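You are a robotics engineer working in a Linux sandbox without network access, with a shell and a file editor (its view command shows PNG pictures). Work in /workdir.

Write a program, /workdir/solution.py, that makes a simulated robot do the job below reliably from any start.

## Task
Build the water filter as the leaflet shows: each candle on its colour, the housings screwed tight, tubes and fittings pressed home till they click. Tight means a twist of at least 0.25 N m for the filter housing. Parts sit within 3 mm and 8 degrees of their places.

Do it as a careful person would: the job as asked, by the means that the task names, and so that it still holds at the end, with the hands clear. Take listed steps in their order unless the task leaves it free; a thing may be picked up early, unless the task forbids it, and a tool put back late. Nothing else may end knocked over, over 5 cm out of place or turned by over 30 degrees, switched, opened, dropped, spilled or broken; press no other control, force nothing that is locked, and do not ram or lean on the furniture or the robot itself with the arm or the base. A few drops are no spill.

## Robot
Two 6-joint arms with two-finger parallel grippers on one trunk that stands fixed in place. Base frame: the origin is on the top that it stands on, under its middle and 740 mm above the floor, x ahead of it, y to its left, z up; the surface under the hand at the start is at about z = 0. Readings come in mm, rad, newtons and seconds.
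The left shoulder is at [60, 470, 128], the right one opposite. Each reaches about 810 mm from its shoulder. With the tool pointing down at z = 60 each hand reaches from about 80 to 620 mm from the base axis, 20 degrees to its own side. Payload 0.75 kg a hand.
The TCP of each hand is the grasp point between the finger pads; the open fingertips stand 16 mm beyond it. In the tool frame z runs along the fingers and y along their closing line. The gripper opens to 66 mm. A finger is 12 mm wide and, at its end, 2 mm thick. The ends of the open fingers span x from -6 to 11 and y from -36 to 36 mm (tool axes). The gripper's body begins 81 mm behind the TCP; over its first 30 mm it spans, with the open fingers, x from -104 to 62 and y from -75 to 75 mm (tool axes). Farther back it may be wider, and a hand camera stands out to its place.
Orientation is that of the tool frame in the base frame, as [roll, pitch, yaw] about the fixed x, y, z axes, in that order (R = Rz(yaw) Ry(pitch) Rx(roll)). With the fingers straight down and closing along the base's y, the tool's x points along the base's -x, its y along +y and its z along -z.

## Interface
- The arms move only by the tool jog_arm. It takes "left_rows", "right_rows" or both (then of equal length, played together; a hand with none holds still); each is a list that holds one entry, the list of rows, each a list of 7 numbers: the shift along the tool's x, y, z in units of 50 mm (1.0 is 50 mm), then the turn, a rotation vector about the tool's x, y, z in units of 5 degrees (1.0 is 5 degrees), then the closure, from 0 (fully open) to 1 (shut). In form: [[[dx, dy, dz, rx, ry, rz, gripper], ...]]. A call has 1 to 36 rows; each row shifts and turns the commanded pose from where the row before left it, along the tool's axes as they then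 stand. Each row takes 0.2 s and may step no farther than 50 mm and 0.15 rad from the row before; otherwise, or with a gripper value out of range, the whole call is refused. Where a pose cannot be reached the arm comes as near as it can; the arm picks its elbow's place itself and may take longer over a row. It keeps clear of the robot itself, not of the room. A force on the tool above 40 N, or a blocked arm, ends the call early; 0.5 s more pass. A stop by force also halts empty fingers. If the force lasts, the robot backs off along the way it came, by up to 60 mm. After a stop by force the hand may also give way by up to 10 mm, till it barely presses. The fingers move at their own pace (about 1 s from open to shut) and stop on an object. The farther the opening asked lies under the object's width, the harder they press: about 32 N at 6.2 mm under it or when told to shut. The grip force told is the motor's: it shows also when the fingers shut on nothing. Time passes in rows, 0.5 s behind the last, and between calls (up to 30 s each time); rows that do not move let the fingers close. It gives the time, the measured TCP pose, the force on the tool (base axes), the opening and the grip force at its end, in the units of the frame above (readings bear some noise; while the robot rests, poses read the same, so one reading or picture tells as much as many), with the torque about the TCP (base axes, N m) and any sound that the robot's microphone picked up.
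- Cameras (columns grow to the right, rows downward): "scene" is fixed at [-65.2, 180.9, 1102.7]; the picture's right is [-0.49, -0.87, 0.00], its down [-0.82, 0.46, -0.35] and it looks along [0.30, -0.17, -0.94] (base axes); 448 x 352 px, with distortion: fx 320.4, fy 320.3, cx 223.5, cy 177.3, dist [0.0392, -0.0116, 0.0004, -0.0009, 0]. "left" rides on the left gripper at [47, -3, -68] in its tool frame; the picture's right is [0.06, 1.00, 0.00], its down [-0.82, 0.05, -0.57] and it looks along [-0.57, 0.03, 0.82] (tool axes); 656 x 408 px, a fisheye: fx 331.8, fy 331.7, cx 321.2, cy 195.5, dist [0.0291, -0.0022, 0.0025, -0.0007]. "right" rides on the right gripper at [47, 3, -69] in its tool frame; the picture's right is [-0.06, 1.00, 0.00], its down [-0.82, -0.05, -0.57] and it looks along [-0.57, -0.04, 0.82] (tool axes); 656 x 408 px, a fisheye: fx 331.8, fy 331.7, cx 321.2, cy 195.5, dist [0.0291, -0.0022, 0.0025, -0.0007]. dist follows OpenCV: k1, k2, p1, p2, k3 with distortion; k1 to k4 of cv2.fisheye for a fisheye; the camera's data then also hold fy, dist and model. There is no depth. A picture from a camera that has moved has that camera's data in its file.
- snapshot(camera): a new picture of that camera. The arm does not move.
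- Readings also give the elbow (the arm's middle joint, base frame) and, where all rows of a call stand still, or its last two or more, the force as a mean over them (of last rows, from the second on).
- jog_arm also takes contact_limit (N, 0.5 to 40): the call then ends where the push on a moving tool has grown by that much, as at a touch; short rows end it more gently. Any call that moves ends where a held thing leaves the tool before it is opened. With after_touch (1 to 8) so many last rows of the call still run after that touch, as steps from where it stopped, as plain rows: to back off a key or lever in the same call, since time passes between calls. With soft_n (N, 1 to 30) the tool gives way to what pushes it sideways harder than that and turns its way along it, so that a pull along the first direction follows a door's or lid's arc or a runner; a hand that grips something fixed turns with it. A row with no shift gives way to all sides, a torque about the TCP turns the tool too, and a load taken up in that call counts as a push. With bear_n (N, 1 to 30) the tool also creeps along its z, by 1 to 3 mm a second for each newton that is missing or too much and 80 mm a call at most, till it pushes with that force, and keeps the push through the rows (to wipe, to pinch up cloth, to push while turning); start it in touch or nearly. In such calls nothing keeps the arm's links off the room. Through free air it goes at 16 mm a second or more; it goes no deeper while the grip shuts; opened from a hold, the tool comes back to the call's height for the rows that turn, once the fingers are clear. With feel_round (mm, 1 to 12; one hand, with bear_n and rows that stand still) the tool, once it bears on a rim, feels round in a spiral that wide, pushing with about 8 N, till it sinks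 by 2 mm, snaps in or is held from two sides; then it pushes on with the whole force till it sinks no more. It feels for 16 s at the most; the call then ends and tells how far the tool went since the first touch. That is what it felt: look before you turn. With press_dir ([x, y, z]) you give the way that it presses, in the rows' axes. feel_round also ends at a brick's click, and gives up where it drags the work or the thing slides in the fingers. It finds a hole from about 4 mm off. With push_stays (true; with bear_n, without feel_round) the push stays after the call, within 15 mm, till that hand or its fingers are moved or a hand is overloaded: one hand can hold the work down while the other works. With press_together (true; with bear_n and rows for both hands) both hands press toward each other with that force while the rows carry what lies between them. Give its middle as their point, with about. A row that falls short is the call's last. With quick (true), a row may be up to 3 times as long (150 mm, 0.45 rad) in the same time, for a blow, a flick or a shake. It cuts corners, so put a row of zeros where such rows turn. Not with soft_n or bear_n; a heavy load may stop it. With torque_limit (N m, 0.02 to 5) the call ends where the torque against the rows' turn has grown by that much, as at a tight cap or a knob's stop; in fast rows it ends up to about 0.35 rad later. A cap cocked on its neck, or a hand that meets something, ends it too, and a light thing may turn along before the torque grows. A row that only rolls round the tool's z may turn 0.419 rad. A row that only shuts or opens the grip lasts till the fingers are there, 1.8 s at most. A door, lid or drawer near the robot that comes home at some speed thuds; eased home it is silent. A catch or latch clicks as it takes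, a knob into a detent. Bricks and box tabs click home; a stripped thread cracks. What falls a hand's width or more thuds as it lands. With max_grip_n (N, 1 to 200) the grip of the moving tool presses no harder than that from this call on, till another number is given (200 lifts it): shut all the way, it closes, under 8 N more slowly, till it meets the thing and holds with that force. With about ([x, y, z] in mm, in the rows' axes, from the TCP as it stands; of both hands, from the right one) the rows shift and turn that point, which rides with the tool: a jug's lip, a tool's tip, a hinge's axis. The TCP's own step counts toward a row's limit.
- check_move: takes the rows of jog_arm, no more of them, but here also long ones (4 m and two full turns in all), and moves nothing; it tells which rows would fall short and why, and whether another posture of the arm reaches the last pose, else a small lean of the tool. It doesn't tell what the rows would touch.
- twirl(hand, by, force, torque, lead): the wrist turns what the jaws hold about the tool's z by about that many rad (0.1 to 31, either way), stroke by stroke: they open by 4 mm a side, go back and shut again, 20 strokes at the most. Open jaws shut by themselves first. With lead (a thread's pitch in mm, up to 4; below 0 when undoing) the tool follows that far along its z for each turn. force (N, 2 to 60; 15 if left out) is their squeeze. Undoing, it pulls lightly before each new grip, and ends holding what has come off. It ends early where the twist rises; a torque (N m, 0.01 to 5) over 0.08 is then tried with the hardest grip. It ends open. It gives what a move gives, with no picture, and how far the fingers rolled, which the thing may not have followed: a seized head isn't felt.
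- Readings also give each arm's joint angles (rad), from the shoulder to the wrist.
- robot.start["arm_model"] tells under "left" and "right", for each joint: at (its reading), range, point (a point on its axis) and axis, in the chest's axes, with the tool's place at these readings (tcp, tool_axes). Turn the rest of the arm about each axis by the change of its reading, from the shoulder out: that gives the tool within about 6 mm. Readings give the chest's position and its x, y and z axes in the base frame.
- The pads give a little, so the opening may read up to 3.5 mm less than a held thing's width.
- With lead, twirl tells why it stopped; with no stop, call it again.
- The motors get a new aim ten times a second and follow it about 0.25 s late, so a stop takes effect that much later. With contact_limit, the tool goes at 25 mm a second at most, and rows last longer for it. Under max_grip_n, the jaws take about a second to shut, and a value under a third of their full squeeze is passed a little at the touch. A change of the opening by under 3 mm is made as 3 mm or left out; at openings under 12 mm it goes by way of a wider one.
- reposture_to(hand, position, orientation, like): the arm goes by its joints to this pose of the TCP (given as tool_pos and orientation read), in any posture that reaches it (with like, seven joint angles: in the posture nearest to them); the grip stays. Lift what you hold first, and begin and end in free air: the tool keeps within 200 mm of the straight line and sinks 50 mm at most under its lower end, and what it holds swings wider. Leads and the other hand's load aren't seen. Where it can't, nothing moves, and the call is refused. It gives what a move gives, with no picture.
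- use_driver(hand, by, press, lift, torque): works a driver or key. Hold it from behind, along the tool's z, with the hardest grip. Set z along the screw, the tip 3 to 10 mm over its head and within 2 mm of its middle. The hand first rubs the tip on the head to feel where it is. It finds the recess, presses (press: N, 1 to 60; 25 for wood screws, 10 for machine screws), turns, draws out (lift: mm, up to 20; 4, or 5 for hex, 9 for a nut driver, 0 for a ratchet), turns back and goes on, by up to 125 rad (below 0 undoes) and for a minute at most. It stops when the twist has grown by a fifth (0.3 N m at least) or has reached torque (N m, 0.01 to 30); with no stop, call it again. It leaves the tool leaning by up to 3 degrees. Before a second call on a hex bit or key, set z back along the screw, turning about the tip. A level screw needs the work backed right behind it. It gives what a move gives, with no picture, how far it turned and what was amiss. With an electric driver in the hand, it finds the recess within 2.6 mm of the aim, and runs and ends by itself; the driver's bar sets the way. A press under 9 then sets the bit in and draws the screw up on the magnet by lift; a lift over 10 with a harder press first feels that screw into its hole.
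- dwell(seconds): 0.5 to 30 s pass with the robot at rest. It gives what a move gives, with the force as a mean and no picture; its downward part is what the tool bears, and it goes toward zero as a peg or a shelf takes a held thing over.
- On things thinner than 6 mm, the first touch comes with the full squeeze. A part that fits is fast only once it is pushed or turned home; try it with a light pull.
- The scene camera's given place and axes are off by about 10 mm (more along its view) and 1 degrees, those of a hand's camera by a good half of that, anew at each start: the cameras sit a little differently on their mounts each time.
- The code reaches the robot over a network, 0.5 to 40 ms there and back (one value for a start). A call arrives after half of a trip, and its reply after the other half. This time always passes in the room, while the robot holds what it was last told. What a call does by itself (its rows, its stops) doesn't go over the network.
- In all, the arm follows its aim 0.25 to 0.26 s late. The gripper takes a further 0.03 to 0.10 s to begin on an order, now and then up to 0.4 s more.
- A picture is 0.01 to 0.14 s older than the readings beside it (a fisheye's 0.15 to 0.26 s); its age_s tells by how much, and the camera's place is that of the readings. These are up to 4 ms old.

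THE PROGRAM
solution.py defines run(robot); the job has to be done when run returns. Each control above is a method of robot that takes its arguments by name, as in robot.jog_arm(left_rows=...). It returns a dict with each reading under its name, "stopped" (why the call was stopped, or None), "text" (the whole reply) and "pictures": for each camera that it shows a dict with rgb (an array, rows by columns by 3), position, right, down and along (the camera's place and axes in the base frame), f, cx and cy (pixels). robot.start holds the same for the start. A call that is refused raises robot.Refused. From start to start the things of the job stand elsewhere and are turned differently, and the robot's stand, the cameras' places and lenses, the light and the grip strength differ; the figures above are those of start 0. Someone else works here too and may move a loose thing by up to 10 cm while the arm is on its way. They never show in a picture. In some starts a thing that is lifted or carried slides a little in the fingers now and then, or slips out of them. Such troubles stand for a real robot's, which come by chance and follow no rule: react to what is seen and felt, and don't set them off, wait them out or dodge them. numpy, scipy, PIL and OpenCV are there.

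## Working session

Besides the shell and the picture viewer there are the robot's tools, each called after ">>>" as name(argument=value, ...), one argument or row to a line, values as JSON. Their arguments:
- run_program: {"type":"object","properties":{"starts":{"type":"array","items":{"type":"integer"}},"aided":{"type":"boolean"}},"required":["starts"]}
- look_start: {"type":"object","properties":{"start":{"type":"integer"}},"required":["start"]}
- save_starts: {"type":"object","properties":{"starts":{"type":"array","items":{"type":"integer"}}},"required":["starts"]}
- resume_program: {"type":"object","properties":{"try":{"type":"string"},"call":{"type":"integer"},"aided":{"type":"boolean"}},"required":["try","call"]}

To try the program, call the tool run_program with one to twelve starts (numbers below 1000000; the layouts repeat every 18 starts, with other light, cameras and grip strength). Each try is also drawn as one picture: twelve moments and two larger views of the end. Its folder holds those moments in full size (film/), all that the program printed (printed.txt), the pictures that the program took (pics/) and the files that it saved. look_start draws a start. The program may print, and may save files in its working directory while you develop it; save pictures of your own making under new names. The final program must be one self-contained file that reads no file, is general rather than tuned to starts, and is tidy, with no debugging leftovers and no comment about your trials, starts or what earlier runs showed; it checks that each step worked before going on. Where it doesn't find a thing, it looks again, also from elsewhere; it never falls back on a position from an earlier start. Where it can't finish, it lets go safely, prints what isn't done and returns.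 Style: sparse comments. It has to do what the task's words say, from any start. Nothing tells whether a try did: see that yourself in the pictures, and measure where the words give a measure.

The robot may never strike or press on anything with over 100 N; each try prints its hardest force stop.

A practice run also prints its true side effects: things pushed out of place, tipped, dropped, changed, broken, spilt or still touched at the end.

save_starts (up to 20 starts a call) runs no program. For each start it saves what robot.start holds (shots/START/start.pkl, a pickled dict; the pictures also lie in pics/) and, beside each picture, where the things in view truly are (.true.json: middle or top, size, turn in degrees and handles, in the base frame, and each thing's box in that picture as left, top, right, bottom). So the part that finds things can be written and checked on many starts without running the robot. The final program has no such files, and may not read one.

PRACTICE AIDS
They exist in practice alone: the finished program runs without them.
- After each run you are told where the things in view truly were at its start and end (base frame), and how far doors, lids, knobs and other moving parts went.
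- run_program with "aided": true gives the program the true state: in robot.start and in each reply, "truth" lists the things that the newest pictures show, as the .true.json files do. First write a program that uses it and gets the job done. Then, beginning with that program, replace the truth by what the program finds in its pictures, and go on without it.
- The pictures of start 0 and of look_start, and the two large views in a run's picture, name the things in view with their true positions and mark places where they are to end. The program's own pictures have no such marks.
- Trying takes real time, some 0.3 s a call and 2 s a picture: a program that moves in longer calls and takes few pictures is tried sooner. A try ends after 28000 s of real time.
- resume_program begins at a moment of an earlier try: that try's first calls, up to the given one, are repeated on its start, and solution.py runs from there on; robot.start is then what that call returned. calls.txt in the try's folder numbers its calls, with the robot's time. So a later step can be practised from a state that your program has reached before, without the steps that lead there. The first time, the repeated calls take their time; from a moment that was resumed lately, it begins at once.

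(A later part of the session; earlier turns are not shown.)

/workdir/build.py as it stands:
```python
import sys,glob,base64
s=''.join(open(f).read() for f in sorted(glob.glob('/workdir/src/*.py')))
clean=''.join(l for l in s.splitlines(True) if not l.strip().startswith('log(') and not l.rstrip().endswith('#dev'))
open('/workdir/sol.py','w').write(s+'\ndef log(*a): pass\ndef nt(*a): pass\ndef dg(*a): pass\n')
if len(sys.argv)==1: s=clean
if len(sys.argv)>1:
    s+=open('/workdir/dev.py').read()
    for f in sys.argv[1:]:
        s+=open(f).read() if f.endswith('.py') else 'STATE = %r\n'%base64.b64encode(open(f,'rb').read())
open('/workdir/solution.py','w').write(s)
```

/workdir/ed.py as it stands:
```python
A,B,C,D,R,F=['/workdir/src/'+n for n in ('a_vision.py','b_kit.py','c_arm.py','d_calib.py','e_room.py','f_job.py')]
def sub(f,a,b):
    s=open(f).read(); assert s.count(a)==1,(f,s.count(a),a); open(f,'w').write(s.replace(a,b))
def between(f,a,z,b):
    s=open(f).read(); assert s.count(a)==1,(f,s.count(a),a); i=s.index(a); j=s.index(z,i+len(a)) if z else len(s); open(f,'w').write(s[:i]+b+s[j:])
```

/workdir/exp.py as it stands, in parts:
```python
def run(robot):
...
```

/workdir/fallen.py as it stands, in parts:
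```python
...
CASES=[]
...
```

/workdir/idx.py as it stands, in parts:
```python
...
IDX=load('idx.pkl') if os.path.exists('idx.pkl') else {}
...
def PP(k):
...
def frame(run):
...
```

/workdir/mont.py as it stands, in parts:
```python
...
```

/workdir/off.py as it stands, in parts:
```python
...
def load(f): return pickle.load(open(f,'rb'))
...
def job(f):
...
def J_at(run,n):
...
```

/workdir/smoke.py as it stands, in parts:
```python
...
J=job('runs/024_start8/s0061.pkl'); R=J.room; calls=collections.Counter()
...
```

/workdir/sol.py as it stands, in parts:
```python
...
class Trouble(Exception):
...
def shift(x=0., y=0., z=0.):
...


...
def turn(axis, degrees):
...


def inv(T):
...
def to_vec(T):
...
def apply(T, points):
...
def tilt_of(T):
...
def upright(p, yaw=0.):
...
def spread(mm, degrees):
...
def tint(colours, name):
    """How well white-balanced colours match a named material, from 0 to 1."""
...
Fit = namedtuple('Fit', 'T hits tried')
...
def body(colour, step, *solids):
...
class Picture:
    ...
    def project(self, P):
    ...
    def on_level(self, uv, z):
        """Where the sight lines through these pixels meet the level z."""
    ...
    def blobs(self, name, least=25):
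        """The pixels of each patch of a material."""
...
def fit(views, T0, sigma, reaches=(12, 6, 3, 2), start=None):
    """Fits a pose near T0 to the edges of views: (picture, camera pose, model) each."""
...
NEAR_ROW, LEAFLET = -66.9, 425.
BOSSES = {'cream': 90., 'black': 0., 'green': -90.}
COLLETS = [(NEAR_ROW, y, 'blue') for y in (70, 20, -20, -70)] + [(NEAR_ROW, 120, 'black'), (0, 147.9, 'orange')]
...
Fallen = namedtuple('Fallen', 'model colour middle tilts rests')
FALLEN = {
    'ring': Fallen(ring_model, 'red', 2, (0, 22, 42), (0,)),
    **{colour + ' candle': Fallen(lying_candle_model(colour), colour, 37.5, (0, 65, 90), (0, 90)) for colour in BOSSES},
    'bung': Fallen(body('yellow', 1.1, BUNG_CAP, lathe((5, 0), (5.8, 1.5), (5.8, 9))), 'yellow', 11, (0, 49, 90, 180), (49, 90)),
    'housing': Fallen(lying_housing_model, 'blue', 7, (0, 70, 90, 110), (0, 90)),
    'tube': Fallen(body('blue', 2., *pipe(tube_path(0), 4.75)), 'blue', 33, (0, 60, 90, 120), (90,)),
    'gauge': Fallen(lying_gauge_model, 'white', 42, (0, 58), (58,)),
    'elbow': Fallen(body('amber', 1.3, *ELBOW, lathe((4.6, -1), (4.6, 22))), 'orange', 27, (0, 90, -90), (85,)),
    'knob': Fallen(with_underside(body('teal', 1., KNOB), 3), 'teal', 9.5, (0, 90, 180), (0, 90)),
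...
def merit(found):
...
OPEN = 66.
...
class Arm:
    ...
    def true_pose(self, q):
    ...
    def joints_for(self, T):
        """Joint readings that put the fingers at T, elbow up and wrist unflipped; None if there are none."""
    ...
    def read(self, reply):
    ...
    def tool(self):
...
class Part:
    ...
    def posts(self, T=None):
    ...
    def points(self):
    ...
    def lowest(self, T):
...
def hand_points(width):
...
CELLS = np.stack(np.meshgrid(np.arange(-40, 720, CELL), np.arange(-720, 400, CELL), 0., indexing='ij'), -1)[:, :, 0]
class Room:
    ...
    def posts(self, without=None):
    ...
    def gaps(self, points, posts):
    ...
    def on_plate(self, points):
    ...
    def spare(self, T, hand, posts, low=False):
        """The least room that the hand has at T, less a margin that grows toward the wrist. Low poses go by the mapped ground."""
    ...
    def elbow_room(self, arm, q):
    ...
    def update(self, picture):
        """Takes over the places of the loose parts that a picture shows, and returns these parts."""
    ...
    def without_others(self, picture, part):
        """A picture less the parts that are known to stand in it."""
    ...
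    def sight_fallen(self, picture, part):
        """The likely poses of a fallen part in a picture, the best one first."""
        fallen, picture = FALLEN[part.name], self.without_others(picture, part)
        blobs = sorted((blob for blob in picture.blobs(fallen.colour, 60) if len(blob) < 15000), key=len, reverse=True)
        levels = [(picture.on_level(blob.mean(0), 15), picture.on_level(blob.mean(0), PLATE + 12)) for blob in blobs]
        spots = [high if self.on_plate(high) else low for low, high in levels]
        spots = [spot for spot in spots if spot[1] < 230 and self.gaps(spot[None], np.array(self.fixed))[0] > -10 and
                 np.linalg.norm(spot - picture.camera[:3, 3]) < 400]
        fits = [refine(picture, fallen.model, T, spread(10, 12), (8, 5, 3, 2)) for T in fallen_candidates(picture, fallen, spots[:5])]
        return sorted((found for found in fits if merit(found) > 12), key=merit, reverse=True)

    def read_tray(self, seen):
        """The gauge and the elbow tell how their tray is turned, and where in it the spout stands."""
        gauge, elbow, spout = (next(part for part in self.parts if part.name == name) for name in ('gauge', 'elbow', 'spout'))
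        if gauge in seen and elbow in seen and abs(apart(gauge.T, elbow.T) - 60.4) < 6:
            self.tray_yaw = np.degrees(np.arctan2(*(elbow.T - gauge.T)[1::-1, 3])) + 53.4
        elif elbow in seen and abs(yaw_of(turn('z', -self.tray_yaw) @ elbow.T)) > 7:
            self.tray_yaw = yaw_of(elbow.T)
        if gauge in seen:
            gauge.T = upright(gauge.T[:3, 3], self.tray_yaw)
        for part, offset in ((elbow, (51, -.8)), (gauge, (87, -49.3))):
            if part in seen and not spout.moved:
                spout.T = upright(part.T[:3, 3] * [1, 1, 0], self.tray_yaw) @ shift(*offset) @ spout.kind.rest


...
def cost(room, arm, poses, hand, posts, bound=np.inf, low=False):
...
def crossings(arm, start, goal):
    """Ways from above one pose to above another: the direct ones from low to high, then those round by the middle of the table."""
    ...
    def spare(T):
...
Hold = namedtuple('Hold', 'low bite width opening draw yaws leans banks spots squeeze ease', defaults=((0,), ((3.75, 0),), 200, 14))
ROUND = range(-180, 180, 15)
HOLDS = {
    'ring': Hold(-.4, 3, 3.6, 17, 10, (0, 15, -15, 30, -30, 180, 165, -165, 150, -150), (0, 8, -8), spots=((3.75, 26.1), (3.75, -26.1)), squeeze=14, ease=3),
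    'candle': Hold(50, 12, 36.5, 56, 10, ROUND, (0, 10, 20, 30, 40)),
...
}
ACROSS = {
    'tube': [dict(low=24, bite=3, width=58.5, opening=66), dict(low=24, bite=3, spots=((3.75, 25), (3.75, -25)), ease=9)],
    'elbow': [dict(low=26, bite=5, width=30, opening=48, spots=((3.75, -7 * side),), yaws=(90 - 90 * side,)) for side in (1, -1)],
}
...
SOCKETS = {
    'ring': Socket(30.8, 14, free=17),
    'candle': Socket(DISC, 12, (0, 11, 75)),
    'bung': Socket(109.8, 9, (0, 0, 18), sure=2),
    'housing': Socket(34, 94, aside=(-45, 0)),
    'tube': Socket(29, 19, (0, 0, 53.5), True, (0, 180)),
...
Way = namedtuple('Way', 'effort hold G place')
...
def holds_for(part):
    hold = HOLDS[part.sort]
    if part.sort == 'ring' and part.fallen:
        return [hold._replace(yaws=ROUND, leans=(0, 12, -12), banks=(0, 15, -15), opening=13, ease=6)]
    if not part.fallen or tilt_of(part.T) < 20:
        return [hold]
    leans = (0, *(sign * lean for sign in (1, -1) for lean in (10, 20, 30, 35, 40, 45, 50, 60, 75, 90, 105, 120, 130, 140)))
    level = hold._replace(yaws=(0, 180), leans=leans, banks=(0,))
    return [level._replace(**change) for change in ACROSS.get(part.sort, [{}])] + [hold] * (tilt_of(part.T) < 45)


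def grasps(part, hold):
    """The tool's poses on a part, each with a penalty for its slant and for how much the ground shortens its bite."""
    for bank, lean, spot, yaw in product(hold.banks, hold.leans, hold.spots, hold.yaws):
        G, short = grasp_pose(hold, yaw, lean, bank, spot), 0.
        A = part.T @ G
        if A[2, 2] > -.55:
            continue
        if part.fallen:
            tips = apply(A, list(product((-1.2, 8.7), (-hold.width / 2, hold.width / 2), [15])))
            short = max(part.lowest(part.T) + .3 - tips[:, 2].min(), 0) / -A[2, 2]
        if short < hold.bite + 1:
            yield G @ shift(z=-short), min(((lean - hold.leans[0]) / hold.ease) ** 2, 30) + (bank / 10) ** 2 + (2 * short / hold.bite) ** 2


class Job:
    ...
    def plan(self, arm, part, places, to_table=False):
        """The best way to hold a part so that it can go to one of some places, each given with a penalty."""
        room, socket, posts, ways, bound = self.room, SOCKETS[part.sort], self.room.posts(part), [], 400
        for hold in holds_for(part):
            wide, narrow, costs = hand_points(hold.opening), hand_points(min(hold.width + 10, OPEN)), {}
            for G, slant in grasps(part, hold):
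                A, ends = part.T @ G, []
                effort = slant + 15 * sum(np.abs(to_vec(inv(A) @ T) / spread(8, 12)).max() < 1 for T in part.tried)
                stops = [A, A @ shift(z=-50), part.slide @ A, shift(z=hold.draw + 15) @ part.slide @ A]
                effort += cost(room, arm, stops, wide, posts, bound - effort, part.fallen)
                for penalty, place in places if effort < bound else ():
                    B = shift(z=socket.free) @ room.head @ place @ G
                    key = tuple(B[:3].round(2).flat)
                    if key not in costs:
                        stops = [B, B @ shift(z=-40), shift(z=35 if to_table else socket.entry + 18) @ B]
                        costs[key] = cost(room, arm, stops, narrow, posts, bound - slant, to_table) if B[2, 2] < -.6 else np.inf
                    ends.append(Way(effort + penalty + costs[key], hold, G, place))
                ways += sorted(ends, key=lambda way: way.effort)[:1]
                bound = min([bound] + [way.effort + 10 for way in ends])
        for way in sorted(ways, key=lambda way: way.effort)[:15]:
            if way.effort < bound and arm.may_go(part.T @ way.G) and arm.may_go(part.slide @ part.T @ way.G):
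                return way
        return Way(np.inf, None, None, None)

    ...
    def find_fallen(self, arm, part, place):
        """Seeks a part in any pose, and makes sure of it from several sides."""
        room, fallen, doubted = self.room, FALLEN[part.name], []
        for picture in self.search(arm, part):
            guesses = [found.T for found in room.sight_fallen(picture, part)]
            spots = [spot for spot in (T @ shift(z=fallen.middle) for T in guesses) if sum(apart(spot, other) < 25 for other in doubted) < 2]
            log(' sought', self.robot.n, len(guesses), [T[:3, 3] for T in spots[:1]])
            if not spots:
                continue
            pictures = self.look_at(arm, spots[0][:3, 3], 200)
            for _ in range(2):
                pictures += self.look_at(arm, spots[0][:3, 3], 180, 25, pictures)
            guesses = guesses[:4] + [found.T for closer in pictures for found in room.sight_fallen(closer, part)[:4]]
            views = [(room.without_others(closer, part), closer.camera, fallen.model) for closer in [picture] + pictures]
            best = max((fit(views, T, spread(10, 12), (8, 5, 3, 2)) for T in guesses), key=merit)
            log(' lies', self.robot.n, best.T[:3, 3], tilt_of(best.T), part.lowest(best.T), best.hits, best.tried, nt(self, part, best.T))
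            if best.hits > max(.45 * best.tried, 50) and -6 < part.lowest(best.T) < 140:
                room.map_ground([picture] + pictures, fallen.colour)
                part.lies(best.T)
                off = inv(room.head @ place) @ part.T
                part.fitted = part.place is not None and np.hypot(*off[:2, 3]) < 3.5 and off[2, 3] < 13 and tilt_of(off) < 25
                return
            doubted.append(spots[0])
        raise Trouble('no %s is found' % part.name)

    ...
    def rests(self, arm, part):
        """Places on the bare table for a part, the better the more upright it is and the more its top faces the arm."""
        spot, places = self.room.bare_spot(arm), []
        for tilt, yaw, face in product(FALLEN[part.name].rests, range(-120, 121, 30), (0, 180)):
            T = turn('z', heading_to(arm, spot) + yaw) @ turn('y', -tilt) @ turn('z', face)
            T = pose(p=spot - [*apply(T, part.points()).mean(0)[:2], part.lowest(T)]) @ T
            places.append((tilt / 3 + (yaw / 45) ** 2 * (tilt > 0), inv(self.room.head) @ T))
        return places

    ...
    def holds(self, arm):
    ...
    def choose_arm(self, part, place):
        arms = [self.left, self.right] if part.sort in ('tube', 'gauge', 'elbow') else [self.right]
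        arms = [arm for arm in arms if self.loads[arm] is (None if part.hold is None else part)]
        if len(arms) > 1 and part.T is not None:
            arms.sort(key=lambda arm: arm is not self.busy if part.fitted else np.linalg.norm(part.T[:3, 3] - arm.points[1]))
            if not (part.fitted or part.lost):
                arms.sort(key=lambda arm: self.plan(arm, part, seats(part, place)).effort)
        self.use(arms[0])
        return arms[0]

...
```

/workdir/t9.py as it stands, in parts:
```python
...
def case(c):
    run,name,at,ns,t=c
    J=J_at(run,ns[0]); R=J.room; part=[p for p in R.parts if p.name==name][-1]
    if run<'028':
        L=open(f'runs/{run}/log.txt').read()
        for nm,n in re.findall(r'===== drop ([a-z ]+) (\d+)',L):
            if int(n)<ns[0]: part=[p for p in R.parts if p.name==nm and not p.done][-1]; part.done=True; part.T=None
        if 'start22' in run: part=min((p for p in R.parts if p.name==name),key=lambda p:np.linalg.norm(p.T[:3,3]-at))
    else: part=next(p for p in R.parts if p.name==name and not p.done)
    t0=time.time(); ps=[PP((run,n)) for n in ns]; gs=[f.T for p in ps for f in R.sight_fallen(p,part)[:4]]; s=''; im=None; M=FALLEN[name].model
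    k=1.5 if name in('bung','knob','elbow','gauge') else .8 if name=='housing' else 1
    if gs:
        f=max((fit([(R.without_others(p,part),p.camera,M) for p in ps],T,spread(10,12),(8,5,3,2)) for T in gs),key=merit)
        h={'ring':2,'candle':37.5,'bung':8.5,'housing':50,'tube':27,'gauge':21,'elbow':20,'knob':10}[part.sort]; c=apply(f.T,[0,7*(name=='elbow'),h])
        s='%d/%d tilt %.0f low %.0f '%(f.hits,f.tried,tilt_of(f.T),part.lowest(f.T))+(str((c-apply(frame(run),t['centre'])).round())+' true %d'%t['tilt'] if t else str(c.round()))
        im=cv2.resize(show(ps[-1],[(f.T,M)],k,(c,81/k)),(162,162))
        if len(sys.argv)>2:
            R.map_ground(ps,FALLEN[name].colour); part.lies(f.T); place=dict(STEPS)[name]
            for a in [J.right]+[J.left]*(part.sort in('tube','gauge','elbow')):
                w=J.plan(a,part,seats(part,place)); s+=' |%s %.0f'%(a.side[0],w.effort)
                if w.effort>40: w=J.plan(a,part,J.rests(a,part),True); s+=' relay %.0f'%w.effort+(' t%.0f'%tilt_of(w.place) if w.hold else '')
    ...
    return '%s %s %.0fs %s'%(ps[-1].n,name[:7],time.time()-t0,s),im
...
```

```bash
cd /workdir && cat > e1.py <<'E'
from ed import *
sub(F,"+ [hold] * (tilt_of(part.T) < 45)","+ ([hold] if tilt_of(part.T) < 45 else [])")
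E
python3 e1.py && python3 build.py exp.py && export OMP_NUM_THREADS=1 && python3 t9.py ring,bung,knob,candle,housing,tube,gauge,elbow p 2>&1 | tail -70 | sed 's/\. / /g; s/\.\]/]/; s/  */ /g'
```

```text
30/136 bung 2s 61/70 tilt 47 low -3 [-130 208 -7] true 0 |r 13
30/158 bung 2s 138/144 tilt 29 low -6 [ 4 1 -7] true 167 |r 36
30/500 bung 2s 123/128 tilt 45 low -7 [ 7 -2 -6] true 180 |r 8
32/129 bung 4s 138/144 tilt 40 low -10 [ -19 -109 -148] true 2 |r 4
32/155 bung 2s 128/141 tilt 101 low -3 [34 -1 -0] true 49 |r inf relay 60 t49
32/497 bung 4s 141/142 tilt 21 low -2 [-45 174 -1] true 0 |r 0
36/133 bung 2s 130/140 tilt 47 low -10 [ 5 1 -10] true 49 |r 23
36/155 bung 2s 124/141 tilt 107 low 7 [ -6 128 7] true 0 |r inf relay 67 t90
36/502 bung 2s 145/145 tilt 1 low 6 [-164 42 3] true 90 |r 2
30/206 cream c 3s 155/160 tilt 90 low -0 [ 1 -0 -1] true 90 |r inf relay inf
30/231 black c 4s 217/283 tilt 91 low -1 [ 1 -1 1] true 90 |r inf relay 67 t90
30/253 green c 2s 196/235 tilt 86 low -5 [ 2 1 -3] true 90 |r inf relay inf
32/190 cream c 4s 159/263 tilt 0 low 1 [-0 -1 0] true 0 |r 1
32/212 black c 4s 157/289 tilt 90 low -2 [ 1 1 -2] true 90 |r inf relay 95 t90
32/234 green c 3s 177/282 tilt 1 low -1 [ 1 -0 -1] true 180 |r 1
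36/203 cream c 2s 223/282 tilt 90 low -1 [ 2 0 -2] true 90 |r inf relay inf
36/227 black c 5s 225/288 tilt 1 low 31 [ 1 -2 1] true 0 |r 1
30/395 elbow 0s MISSED true 90
32/380 elbow 1s 96/110 tilt 108 low 18 [-0 0 3] true 90 |r inf relay inf |l inf relay 51 t85
36/380 elbow 1s 166/207 tilt 76 low 15 [-0 -0 2] true 99 |r inf relay 65 t85 |l 12
30/328 gauge 1s 106/198 tilt 53 low -8 [ 186 -109 -34] true 0 |r 9 |l inf relay inf
32/308 gauge 1s 234/278 tilt 58 low 16 [ 1 -2 -4] true 58 |r 11 |l 12
36/315 gauge 1s MISSED true 180
30/417 housing 1s MISSED true 79
30/439 housing 3s 242/309 tilt 93 low -1 [ 2 -0 1] true 91 |r 84 relay 85 t0
32/403 housing 2s 123/227 tilt 62 low -20 [ 4 -2 -10] true 105 |r 17
32/425 housing 2s 156/252 tilt 117 low -15 [ 498 -466 32] |r inf relay 64 t90
32/447 housing 3s 69/69 tilt 111 low -16 [ 498 -475 28] |r inf relay 65 t90
36/406 housing 3s 170/294 tilt 78 low -6 [ 3 1 -9] true 110 |r 8
36/432 housing 3s 172/301 tilt 91 low -0 [ 1 -1 0] true 91 |r inf relay 95 t90
36/454 housing 4s 237/292 tilt 91 low -0 [ 68 146 -28] true 68 |r inf relay 64 t90
30/183 knob 2s 153/177 tilt 25 low -2 [ 487 -300 13] |r 16
36/181 knob 1s 113/179 tilt 84 low -4 [ 373 -348 11] |r inf relay inf
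30/89 ring 9s 209/240 tilt 4 low -2 [ 3 -1 0] true 180 |r 2
30/111 ring 4s 196/240 tilt 4 low 2 [ -2 -9 -131] true 1 |r 3
30/478 ring 18s 221/221 tilt 1 low 18 [ 32 -87 0] true 151 |r 1
32/83 ring 4s 182/203 tilt 41 low 1 [ 1 -1 1] true 139 |r 73 relay 42 t0
32/105 ring 3s 192/240 tilt 42 low 2 [ 1 -2 2] true 42 |r 38
32/472 ring 14s 213/240 tilt 1 low -0 [ 2 -1 0] true 0 |r 1
36/85 ring 6s 197/240 tilt 26 low 1 [ 1 -1 1] true 154 |r 2
36/109 ring 6s 218/240 tilt 9 low 2 [1 0 1] true 9 |r 2
36/476 ring 5s 188/240 tilt 35 low 0 [ 2 -0 0] true 145 |r 2
22/126 ring 6s 236/240 tilt 30 low 3 [ 2 -1 1] true 31 |r 2
30/281 tube 4s 153/155 tilt 93 low -9 [ 1 -1 -6] true 90 |r 283 relay 64 t90 |l inf relay 67 t90
30/303 tube 4s 152/154 tilt 92 low -10 [22 93 -6] true 90 |r 255 relay 61 t90 |l inf relay 67 t90
32/260 tube 4s 213/226 tilt 95 low -3 [ 0 0 -1] true 93 |r inf relay 66 t90 |l inf relay inf
32/284 tube 3s 133/152 tilt 95 low -5 [15 27 7] true 90 |r inf relay 66 t90 |l inf relay inf
36/262 tube 5s 201/266 tilt 87 low -3 [ 3 -1 -2] true 90 |r 42 relay 62 t90 |l inf relay 63 t90
36/289 tube 5s 232/281 tilt 83 low 1 [-2 -0 4] true 90 |r inf relay 71 t90 |l 56 relay 61 t90
42/451 housing 3s 172/214 tilt 91 low -3 [ 460 -337 26] |r 161 relay 161 t0
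46/84 ring 4s 160/240 tilt 19 low 31 [317 -87 42] |r 5
46/840 tube 4s 84/156 tilt 89 low 14 [352 143 20] |r inf relay 334 t90 |l inf relay 74 t90
```

View /workdir/v/a.png

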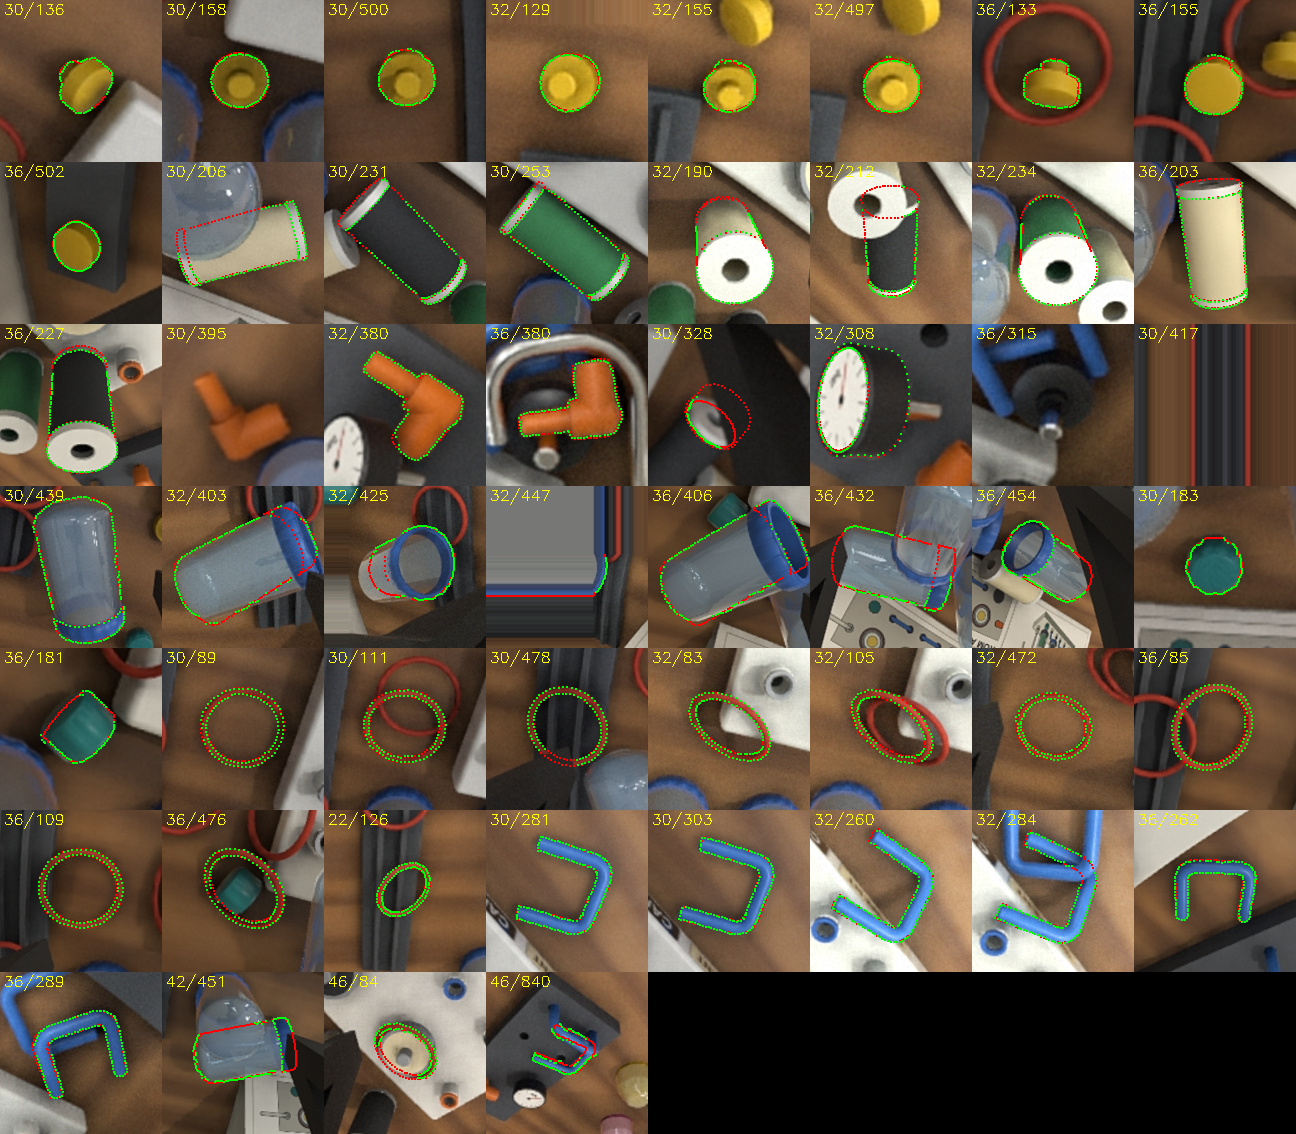

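```bash
cd /workdir && cat > t14.py <<'E'
from fallen import *
for run,name,at,ns,t in CASES:
    if name=='elbow':
        p=PP((run,ns[-1])); c=p.project(apply(inv(p.camera),apply(frame(run),t['centre']))).astype(int)
        w=p.img[c[1]-50:c[1]+50,c[0]-50:c[0]+50]; hsv=cv2.cvtColor(w,cv2.COLOR_RGB2HSV).reshape(-1,3); ch=hsv[:,1]*hsv[:,2]; ok=(hsv[:,0]<40)&(ch>.35)
        print(run,np.percentile(hsv[ok],[10,50,90],axis=0).T.ravel())
for s in (30,32,36,37,38,39,40,41,42,43,44,45,46,47,48):
    run=sorted(glob.glob('runs/*_start%d'%s))[-1][5:]; H=[]
    for k in [k for k in IDX if k[0]==run][5:60:6]:
        p=PP(k); hsv=cv2.cvtColor(p.img,cv2.COLOR_RGB2HSV)[(tint(p.img,'wood')>.5)&(p.free>0)]; H.append(hsv[::20])
    H=np.concatenate(H); print(s,'h',np.percentile(H[:,0],[3,50,97]).round(),'s',np.percentile(H[:,1],[50,97]),'v',np.percentile(H[:,2],[50,97]),'c',np.percentile(H[:,1]*H[:,2],[50,97]))
E
export OMP_NUM_THREADS=1; python3 t14.py
```

```text
027_start30 [22.1  24.05 27.1   0.47  0.7   0.82  0.71  0.82  1.01]
027_start32 [22.26 23.97 24.93  0.71  0.78  0.84  0.67  0.93  1.06]
027_start36 [21.33 22.88 24.13  0.66  0.74  0.81  0.63  0.87  0.99]
30 h [21. 26. 28.] s [0.5  0.56] v [0.54 0.76] c [0.26 0.36]
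32 h [22. 26. 29.] s [0.48 0.54] v [0.59 0.89] c [0.27 0.4 ]
36 h [22. 26. 29.] s [0.49 0.56] v [0.57 0.81] c [0.26 0.38]
37 h [22. 26. 29.] s [0.5  0.56] v [0.56 0.78] c [0.26 0.39]
38 h [22. 26. 28.] s [0.5  0.57] v [0.53 0.83] c [0.25 0.35]
39 h [22. 26. 29.] s [0.49 0.55] v [0.55 0.78] c [0.25 0.36]
40 h [21. 26. 29.] s [0.49 0.56] v [0.54 0.8 ] c [0.25 0.35]
41 h [22. 26. 28.] s [0.49 0.54] v [0.55 0.81] c [0.26 0.37]
42 h [22. 26. 29.] s [0.48 0.55] v [0.53 0.77] c [0.24 0.37]
43 h [22. 26. 28.] s [0.49 0.55] v [0.52 0.81] c [0.25 0.38]
44 h [22. 26. 29.] s [0.49 0.56] v [0.54 0.76] c [0.25 0.37]
45 h [21. 26. 28.] s [0.49 0.55] v [0.55 0.88] c [0.26 0.38]
46 h [22. 26. 29.] s [0.49 0.57] v [0.56 0.78] c [0.27 0.37]
47 h [22. 26. 28.] s [0.5  0.56] v [0.55 0.77] c [0.26 0.38]
48 h [21. 26. 29.] s [0.49 0.56] v [0.56 0.77] c [0.26 0.37]
```

```bash
cd /workdir && cat > e1.py <<'E'
from ed import *
sub(B,"Fallen(body('amber', 1.3,","Fallen(body('orange', 1.3,")
sub(B,"(0, 65, 90), (0, 90)) for colour","(0, 65, 90), (0, 180, 90)) for colour")
sub(F,"""ACROSS = {
""","""LYING = {
    'candle': [dict(low=low, opening=opening, yaws=ROLLED) for low in (50, 28, 8) for opening in (56, 44)],
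    'housing': [dict(low=low, yaws=ROLLED) for low in (66, 45, 24)],
    'bung': [dict(opening=opening, yaws=ROLLED) for opening in (38, 30)],
    'knob': [dict(opening=opening, yaws=ROLLED) for opening in (42, 34)],
    'gauge': [dict(opening=opening, yaws=ROLLED) for opening in (56, 47)],
""")
sub(F,"ROUND = range(-180, 180, 15)\n","ROUND = range(-180, 180, 15)\nROLLED = [side + roll for side in (0, 180) for roll in (0, 18, -18, 36, -36)]\n")
sub(F,"""    return [level._replace(**change) for change in ACROSS.get(part.sort, [{}])] + ([hold] if tilt_of(part.T) < 45 else [])
""","""    holds = [level._replace(**change) for change in LYING[part.sort]]
    if tilt_of(part.T) > 160:
        return [holds[0]._replace(yaws=range(-180, 180, 18))]
    return holds + [hold] if tilt_of(part.T) < 45 else holds
""")
sub(F,"""            yield G @ shift(z=-short), min(((lean - hold.leans[0]) / hold.ease) ** 2, 30) + (bank / 10) ** 2 + (2 * short / hold.bite) ** 2
""","""            slant = min(((lean - hold.leans[0]) / hold.ease) ** 2, 15) + (bank / 10) ** 2 + (2 * short / hold.bite) ** 2
            yield G @ shift(z=-short), slant + (30 * A[2, 1] ** 2 + 20 / (hold.opening - hold.width) if part.fallen else 0)
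""")
between(F,"        room, socket, posts, ways, bound = self.room","        for way in sorted(ways","""        room, socket, posts, starts, ways, costs, bound = self.room, SOCKETS[part.sort], self.room.posts(part), [], [], {}, 400
        for hold in holds_for(part):
            wide, narrow = hand_points(hold.opening), hand_points(min(hold.width + 10, OPEN))
            for G, effort in grasps(part, hold):
                A = part.T @ G
                if to_table or G[2, 2] < -.6:
                    effort += 15 * sum(np.abs(to_vec(inv(A) @ T) / spread(8, 12)).max() < 1 for T in part.tried)
                    stops = [A, A @ shift(z=-50), part.slide @ A, shift(z=hold.draw + 15) @ part.slide @ A]
                    starts.append((effort + cost(room, arm, stops, wide, posts, bound - effort, part.fallen), hold, G, narrow))
        for effort, hold, G, hand in sorted(starts, key=lambda start: start[0]):
            for penalty, place in places:
                B = shift(z=socket.free) @ room.head @ place @ G
                key = (hold.width, *B[:3].round(2).flat)
                if effort + penalty < bound and B[2, 2] < -.6:
                    if key not in costs:
                        stops = [B, B @ shift(z=-40), shift(z=35 if to_table else socket.entry + 18) @ B]
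                        costs[key] = cost(room, arm, stops, hand, posts, bound - effort, to_table)
                    ways.append(Way(effort + penalty + costs[key], hold, G, place))
                    bound = min(bound, ways[-1].effort + 10)
        ways = {id(way.G): way for way in sorted(ways, key=lambda way: -way.effort)}.values()
""")
sub(F,"places.append((tilt / 3 + (yaw / 45) ** 2 * (tilt > 0), inv(self.room.head) @ T))","places.append((tilt / 3 + (yaw / 45) ** 2 if tilt % 180 else 0, inv(self.room.head) @ T))")
sub(F,"product(FALLEN[part.name].rests, range(-120, 121, 30), (0, 180)):","product(FALLEN[part.name].rests, range(-108, 109, 36), (0, 180) if part.sort in ('tube', 'elbow') else ROLLED):")
sub(F,"""            guesses = guesses[:4] + [found.T for closer in pictures for found in room.sight_fallen(closer, part)[:4]]
            views = [(room.without_others(closer, part), closer.camera, fallen.model) for closer in [picture] + pictures]
            best = max((fit(views, T, spread(10, 12), (8, 5, 3, 2)) for T in guesses), key=merit)
""","""            best = room.pin_down([picture] + pictures, part)
""")
sub(R,"    def read_tray(","""    def pin_down(self, pictures, part):
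        \"\"\"The pose of a fallen part that agrees best with several pictures and does not lie under the table.\"\"\"
        guesses, probes = [], [(0, 0, 0), (0, 0, 25), (0, 25 * (part.sort in ('tube', 'elbow')), 0)]
        for found in sorted((found for picture in pictures for found in self.sight_fallen(picture, part)), key=merit, reverse=True):
            if all(np.abs(apply(found.T, probes) - apply(T, probes)).max() > 6 for T in guesses):
                guesses.append(found.T)
        views = [(self.without_others(picture, part), picture.camera, FALLEN[part.name].model) for picture in pictures]
        fits = [fit(views, T, spread(10, 15), (14, 8, 5, 3, 2)) for T in guesses[:30]]
        return max(fits, key=lambda found: merit(found) + 3 * min(part.lowest(found.T) + 2, 0))

    def read_tray(""")
E
python3 e1.py && python3 build.py exp.py && export OMP_NUM_THREADS=1 && python3 - <<'E'
s=open('/workdir/t9.py').read()
s=s.replace("f=max((fit([(R.without_others(p,part),p.camera,M) for p in ps],T,spread(10,12),(8,5,3,2)) for T in gs),key=merit)","f=R.pin_down(ps,part)")
open('/workdir/t9.py','w').write(s)
E
python3 t9.py bung,knob,candle,housing,elbow p 2>&1 | tail -70 | sed 's/\. / /g; s/\.\]/]/; s/  */ /g; s/\[.*\]//'
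```

```text
30/136 bung 4s 60/71 tilt 47 low -4  true 0 |r 10
30/158 bung 5s 134/141 tilt 21 low -7  true 167 |r 234 relay 249 t49
30/500 bung 3s 112/120 tilt 170 low -1  true 180 |r inf relay 109 t90
32/129 bung 3s 132/140 tilt 173 low -3  true 2 |r inf relay 208 t90
32/155 bung 12s 126/143 tilt 34 low -3  true 49 |r 4
32/497 bung 11s 138/142 tilt 23 low -2  true 0 |r 2
36/133 bung 5s 122/141 tilt 47 low -12  true 49 |r 61 relay 41 t49
36/155 bung 5s 124/144 tilt 5 low 8  true 0 |r 1
36/502 bung 3s 145/145 tilt 2 low 6  true 90 |r 4
30/206 cream c 8s 153/161 tilt 90 low -1  true 90 |r inf relay 169 t90
30/231 black c 12s 212/282 tilt 91 low -1  true 90 |r inf relay 53 t90
30/253 green c 6s 189/232 tilt 94 low -5  true 90 |r inf relay 348 t90
32/190 cream c 8s 154/264 tilt 0 low 1  true 0 |r 2
32/212 black c 12s 155/289 tilt 90 low -1  true 90 |r inf relay 56 t90
32/234 green c 5s 171/281 tilt 1 low -1  true 180 |r 2
36/203 cream c 7s 173/275 tilt 88 low -4  true 90 |r inf relay 59 t90
36/227 black c 8s 223/288 tilt 1 low 31  true 0 |r 2
30/395 elbow 0s MISSED true 90
32/380 elbow 1s 94/110 tilt 107 low 18  true 90 |r inf relay inf |l inf relay 48 t85
36/380 elbow 2s 154/206 tilt 80 low 15  true 99 |r inf relay 51 t85 |l 13
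30/417 housing 2s MISSED true 79
30/439 housing 8s 242/310 tilt 93 low -2  true 91 |r 41 relay 47 t90
32/403 housing 6s 163/254 tilt 91 low 5  true 105 |r inf relay 50 t90
32/425 housing 5s 105/244 tilt 13 low 14  |r 2
32/447 housing 17s 51/66 tilt 33 low 8  |r 2
36/406 housing 8s 173/294 tilt 77 low -7  true 110 |r 9
36/432 housing 14s 221/284 tilt 64 low 10  true 91 |r 13
36/454 housing 7s 232/293 tilt 91 low -1  true 68 |r 31
30/183 knob 4s 155/177 tilt 26 low -2  |r 13
36/181 knob 3s 107/178 tilt 83 low -2  |r inf relay 225 t90
42/451 housing 7s 169/213 tilt 91 low -3  |r 147 relay 65 t90
```

```bash
cd /workdir && cat smoke.py; cat > t14.py <<'E'
from fallen import *
p=PP(('027_start30',395)); print([(len(b),p.on_level(b.mean(0),15)) for b in p.blobs('orange',60)]); J=J_at('027_start30',395); print([(q.name,q.T[:2,3]) for q in J.room.parts if q.sort in('housing','candle')])
E
OMP_NUM_THREADS=1 python3 t14.py
```

```text
import sys,random,collections
from off import *
import sol
random.seed(int(sys.argv[1])); BAD=float(sys.argv[2])
J=job('runs/024_start8/s0061.pkl'); R=J.room; calls=collections.Counter()
class Pic:
    n=0; camera=np.eye(4)
    def behind(s,p): return s
def jog(a,rows,**o):
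    T=a.chain(a.q)[0]; J.robot.n+=1
    for r in rows:
        assert np.linalg.norm(r[:3])<=1 and (np.linalg.norm(r[3:6])*5<=8.6 or abs(r[5])*5<24) and 0<=r[6]<=1,r
        T=T@from_vec(np.array(r[:6])*spread(50,5))
    q=a.solve(T,getattr(a,'want',a.q)); a.q=a.want=q
    p=J.loads[a]; a.width=max(66*(1-rows[-1][6]),HOLDS[p.sort].width if p else 53 if sys._getframe(2).f_code.co_name=='screw' else 0)
    a.force=np.zeros(3); a.torque=np.array([0,0,random.random()]); a.reply={'stopped':'x' if 'torque_limit' in o and random.random()<.5 else None,a.side+'_finger_force':0}
    if sys._getframe(1).f_code.co_name=='bear' and random.random()<.15: a.heard+='snap'
    return a.reply
dr=Arm.drive
def drive(a,goals,*x,**k): a.want=goals[-1]; a.slack=0*a.slack; return dr(a,goals,*x,**k)
sol.PLAY=0*sol.PLAY
Arm.jog=jog; Arm.drive=drive; Arm.look=lambda a:Pic(); Arm.may_go=lambda a,T:True
def refine(p,m,T,*a,**k):
    f=sys._getframe(1).f_code.co_name; calls[f]+=1; m(np.array([60.,20,150]))
    if f=='inspect' and random.random()<.4: T=T@shift(z=5)@turn('x',10)
    return Fit(T,10 if random.random()<BAD else 100,120)
sol.refine=refine; R.update=lambda p:[q for q in R.parts if random.random()>BAD]
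sol.log=lambda *a: print(*a,end=' | ') if 'TROUBLE' in a[0] or '===' in a[0] else None
for a in (J.right,J.left): a.q=a.joints_for(hand_at([280,np.sign(a.points[0,1])*400,260])); a.heard=''
J.prepare=lambda:None; J.robot.Refused=KeyboardInterrupt; sol.Job=lambda r:J
for name,place in STEPS[:int(sys.argv[3])]:
    p=next(p for p in R.parts if p.name==name and not p.done); p.done=p.fitted=True; p.place=place; p.T=R.head@place
del sol.STEPS[:int(sys.argv[3])]
sol.dg=dg; sol.run(J.robot); print(calls)
[(1818, array([176.83, 277.55,  15.  ]))]
[('cream candle', array([407.57, -97.7 ])), ('black candle', array([404.01,  57.06])), ('green candle', array([408.86, -21.69])), ('housing', array([ 414.94, -175.84])), ('housing', array([ 398.33, -272.74])), ('housing', array([ 408.34, -358.57]))]
```

```bash
cd /workdir && cat > e1.py <<'E'
from ed import *
sub(R,"spots = [spot for spot in spots if spot[1] < 230 and","spots = [spot for spot in spots if (spot[1] < 230 or part.sort in IN_TRAY) and")
sub(F,"if part.sort in ('tube', 'gauge', 'elbow') else [self.right]","if part.sort in IN_TRAY else [self.right]")
sub(B,"BOSSES = {","IN_TRAY = ('tube', 'gauge', 'elbow')\nBOSSES = {")
s=open('smoke.py').read()
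s=s.replace("HOLDS[p.sort].width if p else","(p.width if not getattr(p,'gone',0) else 0) if p else")
s=s.replace("sol.dg=dg; sol.run","""
tv=sol.travel; dropped=set()
def travel(room,arm,goal,part=None):
    tv(room,arm,goal,part)
    if part and part.name in FALLEN and part not in dropped and random.random()<float(sys.argv[4]):
        dropped.add(part); part.gone=1; T=upright([random.uniform(150,230),random.uniform(-250,60),0],random.uniform(0,360))@turn('y',random.choice(FALLEN[part.name].tilts))
        part.truly=shift(z=-part.lowest(T))@T; raise Trouble('drop')
sol.travel=travel
lg=Job.let_go
def let_go(s,a): p=s.loads[a]; lg(s,a); p.truly=p.T
Job.let_go=let_go
def sf(p,part): part.gone=0; return [Fit(getattr(part,'truly',part.T),100,120)]
R.sight_fallen=sf; R.pin_down=lambda ps,part: sf(0,part)[0]; R.map_ground=lambda *a:None; R.ground[:]=0; R.ground.flat[R.on_plate(CELLS.reshape(-1,3))]=30; R.ground[CELLS[...,0]>360]=22
sol.log=lambda *a: print(*[round(v) if isinstance(v,float) and v<1e9 else v for v in a[:3]],end=' | ') if a[0] in(' TROUBLE','=====',' relay?',' plan') else None
sol.dg=dg; sol.run""")
open('smoke.py','w').write(s)
E
python3 e1.py && python3 build.py exp.py && export OMP_NUM_THREADS=1 && (timeout 550 python3 smoke.py 1 0.02 0 1 > a.txt 2>&1 & timeout 550 python3 smoke.py 2 0.04 9 1 > b.txt 2>&1; wait); tail -c 2500 a.txt; tail -c 1500 b.txt
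```

```text
===== ring 0 |  plan right 1 |  TROUBLE 7 drop |  plan right 4 | ===== ring 28 |  plan right 1 |  TROUBLE 30 the ring is not where it was |  plan right 1 |  TROUBLE 40 drop |  plan right 8 |  TROUBLE 49 the ring is not where it was |  plan right 8 | ===== ring 85 |  plan right 11 |  TROUBLE 92 drop |  plan right 5 | ===== cream candle 113 |  plan right 1 |  TROUBLE 120 drop |  relay? inf 31 |  plan right 31 |  plan right 1 |  TROUBLE 148 there is no clear way for the right arm | ===== black candle 160 |  plan right 6 |  TROUBLE 167 drop |  plan right 20 | ===== green candle 199 |  plan right 1 |  TROUBLE 206 drop |  plan right 36 |  plan right 5 | ===== bung 258 |  plan right 10 |  TROUBLE 265 drop |  relay? 121 35 |  plan right 35 |  plan right 9 | ===== bung 301 |  plan right 5 |  TROUBLE 308 drop |  relay? inf 54 |  plan right 54 |  plan right 18 | ===== bung 351 |  plan right 5 |  TROUBLE 359 drop |  relay? inf 55 |  plan right 55 |  plan right 18 | ===== housing 395 |  plan right 1 |  TROUBLE 402 drop |  plan right 24 | ===== housing 445 |  plan right 0 |  TROUBLE 452 drop |  plan right 32 | ===== housing 490 |  plan right 0 |  TROUBLE 497 drop |  relay? inf 55 |  plan right 55 |  TROUBLE 507 there is no clear way for the right arm |  TROUBLE 509 there is no clear way for the right arm |  TROUBLE 511 there is no clear way for the right arm |  TROUBLE 512 there is no clear way for the right arm |  TROUBLE 513 there is no clear way for the right arm |  TROUBLE 514 there is no clear way for the right arm |  TROUBLE 515 there is no clear way for the right arm |  TROUBLE 516 there is no clear way for the right arm |  TROUBLE 517 there is no clear way for the right arm |  TROUBLE 518 there is no clear way for the right arm |  TROUBLE 519 there is no clear way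 for the right arm | Stopped: the housing could not be fitted. Not fitted: housing, tube, tube, gauge, elbow, spout, knob.
Counter({'track': 60, 'see_head': 36, 'see_hold': 24, 'inspect': 17})
===== housing 0 |  plan right 1 |  TROUBLE 2 the housing is not where it was |  plan right 1 |  TROUBLE 12 drop |  relay? inf 51 |  plan right 51 |  TROUBLE 22 there is no clear way for the right arm |  TROUBLE 24 there is no clear way for the right arm |  TROUBLE 26 there is no clear way for the right arm |  TROUBLE 27 there is no clear way for the right arm |  TROUBLE 28 there is no clear way for the right arm |  TROUBLE 29 there is no clear way for the right arm |  TROUBLE 30 there is no clear way for the right arm |  TROUBLE 31 there is no clear way for the right arm |  TROUBLE 32 there is no clear way for the right arm |  TROUBLE 33 there is no clear way for the right arm | Stopped: the housing could not be fitted. Not fitted: housing, housing, housing, tube, tube, gauge, elbow, spout, knob.
Counter({'track': 5})
```

```bash
cd /workdir && python3 - <<'E'
s=open('smoke.py').read()
s=s.replace("    tv(room,arm,goal,part)\n","""    try: tv(room,arm,goal,part)
    except Trouble:
        pickle.dump((arm.side,arm.q,goal,room.parts.index(part) if part else None,[{k:v for k,v in vars(p).items() if k not in('kind','model')} for p in room.parts],arm.width),open('noway%s.pkl'%sys.argv[1],'wb')); raise
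""")
open('smoke.py','w').write(s)
E
cat > nw.py <<'E'
import sys
from off import *
J=job('runs/024_start8/s0061.pkl'); R=J.room
side,q,goal,k,parts,w=load(sys.argv[1]); a=getattr(J,side); a.q=q; a.width=w
for p,d in zip(R.parts,parts): vars(p).update(d)
part=R.parts[k] if k is not None else None
print(a.tool[:3,2:].T.ravel(),q,'\n',goal[:3,2:].T.ravel(),a.joints_for(goal))
hand=hand_points(w); posts=R.posts(part)
print('ends',[R.spare(T,hand,posts) for T in (a.tool,goal)])
for over in crossings(a,a.tool,goal):
    Ts=[a.true_pose(q) for q in over]; print(len(over),Ts[0][:3,3],Ts[-1][:3,3],'%.0f %.0f %.0f'%(min(R.spare(T,hand,posts) for T in Ts),min(R.gaps(apply(T@part.hold,part.points()),posts).min() for T in Ts),min(R.elbow_room(a,q) for q in over)))
E
export OMP_NUM_THREADS=1; timeout 550 python3 smoke.py 2 0.04 9 1 > b.txt 2>&1; python3 nw.py noway2.pkl
```

```text
[ -0.11   0.13  -0.98 178.35  23.27 225.  ] [1.28 0.48 0.9  0.15 1.68 2.14] 
 [   0.71    0.03   -0.7   -26.78 -116.31   64.68] [ 2.15  0.4   1.79 -0.66  1.48  0.12]
ends [np.float64(80.04370461434131), np.float64(18.994756627707797)]
20 [178.35  23.27 225.  ] [ -26.78 -116.31   64.68] -36 -27 -69
23 [178.35  23.27 225.  ] [ -26.78 -116.32   64.68] -33 -1 -52
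20 [178.35  23.27 225.  ] [ -26.78 -116.31   90.  ] -36 -22 -70
24 [178.35  23.27 225.  ] [ -26.78 -116.31   90.  ] -35 4 -50
20 [178.35  23.27 225.  ] [ -26.78 -116.31  120.  ] -33 -16 -68
24 [178.35  23.27 225.  ] [ -26.78 -116.31  120.  ] -35 7 -49
20 [178.35  23.27 225.  ] [ -26.78 -116.31  150.  ] -35 -14 -64
25 [178.35  23.27 225.  ] [ -26.78 -116.31  150.  ] -34 8 -48
20 [178.35  23.27 225.  ] [ -26.78 -116.31  180.  ] -32 -14 -61
25 [178.35  23.27 225.  ] [ -26.78 -116.31  180.  ] -34 8 -46
21 [178.35  23.27 225.  ] [ -26.78 -116.31  210.  ] -34 -14 -55
26 [178.35  23.27 225.  ] [ -26.78 -116.31  210.  ] -32 10 -45
21 [178.35  23.27 240.  ] [ -26.78 -116.31  240.  ] -34 -14 -55
26 [178.35  23.27 240.  ] [ -26.78 -116.31  240.  ] -33 10 -43
22 [178.35  23.27 270.  ] [ -26.78 -116.31  270.  ] -33 -18 -61
27 [178.35  23.27 270.  ] [ -26.78 -116.31  270.  ] -35 8 -42
30 [178.35  23.27 250.  ] [ -26.78 -116.31  300.  ] -35 -14 -51
32 [178.35  23.26 250.  ] [ -26.78 -116.31  300.  ] -34 11 -33
31 [178.35  23.26 260.  ] [ -26.78 -116.31  330.  ] -33 -4 -37
34 [178.35  23.26 260.  ] [ -26.78 -116.32  330.  ] -35 15 -21
28 [178.35  23.27 225.  ] [ -26.78 -116.31  180.  ] -32 39 -23
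32 [178.35  23.27 225.  ] [ -26.78 -116.31  180.  ] -34 56 -13
29 [178.35  23.27 240.  ] [ -26.78 -116.31  240.  ] -33 43 -20
33 [178.35  23.27 240.  ] [ -26.78 -116.31  240.  ] -34 56 -9
38 [178.35  23.27 250.  ] [ -26.78 -116.31  300.  ] -34 45 -16
39 [178.35  23.26 250.  ] [ -26.78 -116.31  300.  ] -35 56 -3
33 [178.35  23.27 225.  ] [ -26.78 -116.31  180.  ] -27 53 15
35 [178.35  23.27 225.  ] [ -26.78 -116.31  180.  ] -28 56 21
34 [178.35  23.27 240.  ] [ -26.78 -116.31  240.  ] -29 53 17
36 [178.35  23.27 240.  ] [ -26.78 -116.31  240.  ] -27 56 24
43 [178.35  23.27 250.  ] [ -26.78 -116.31  300.  ] -31 53 19
43 [178.35  23.26 250.  ] [ -26.78 -116.31  300.  ] -23 56 29
```

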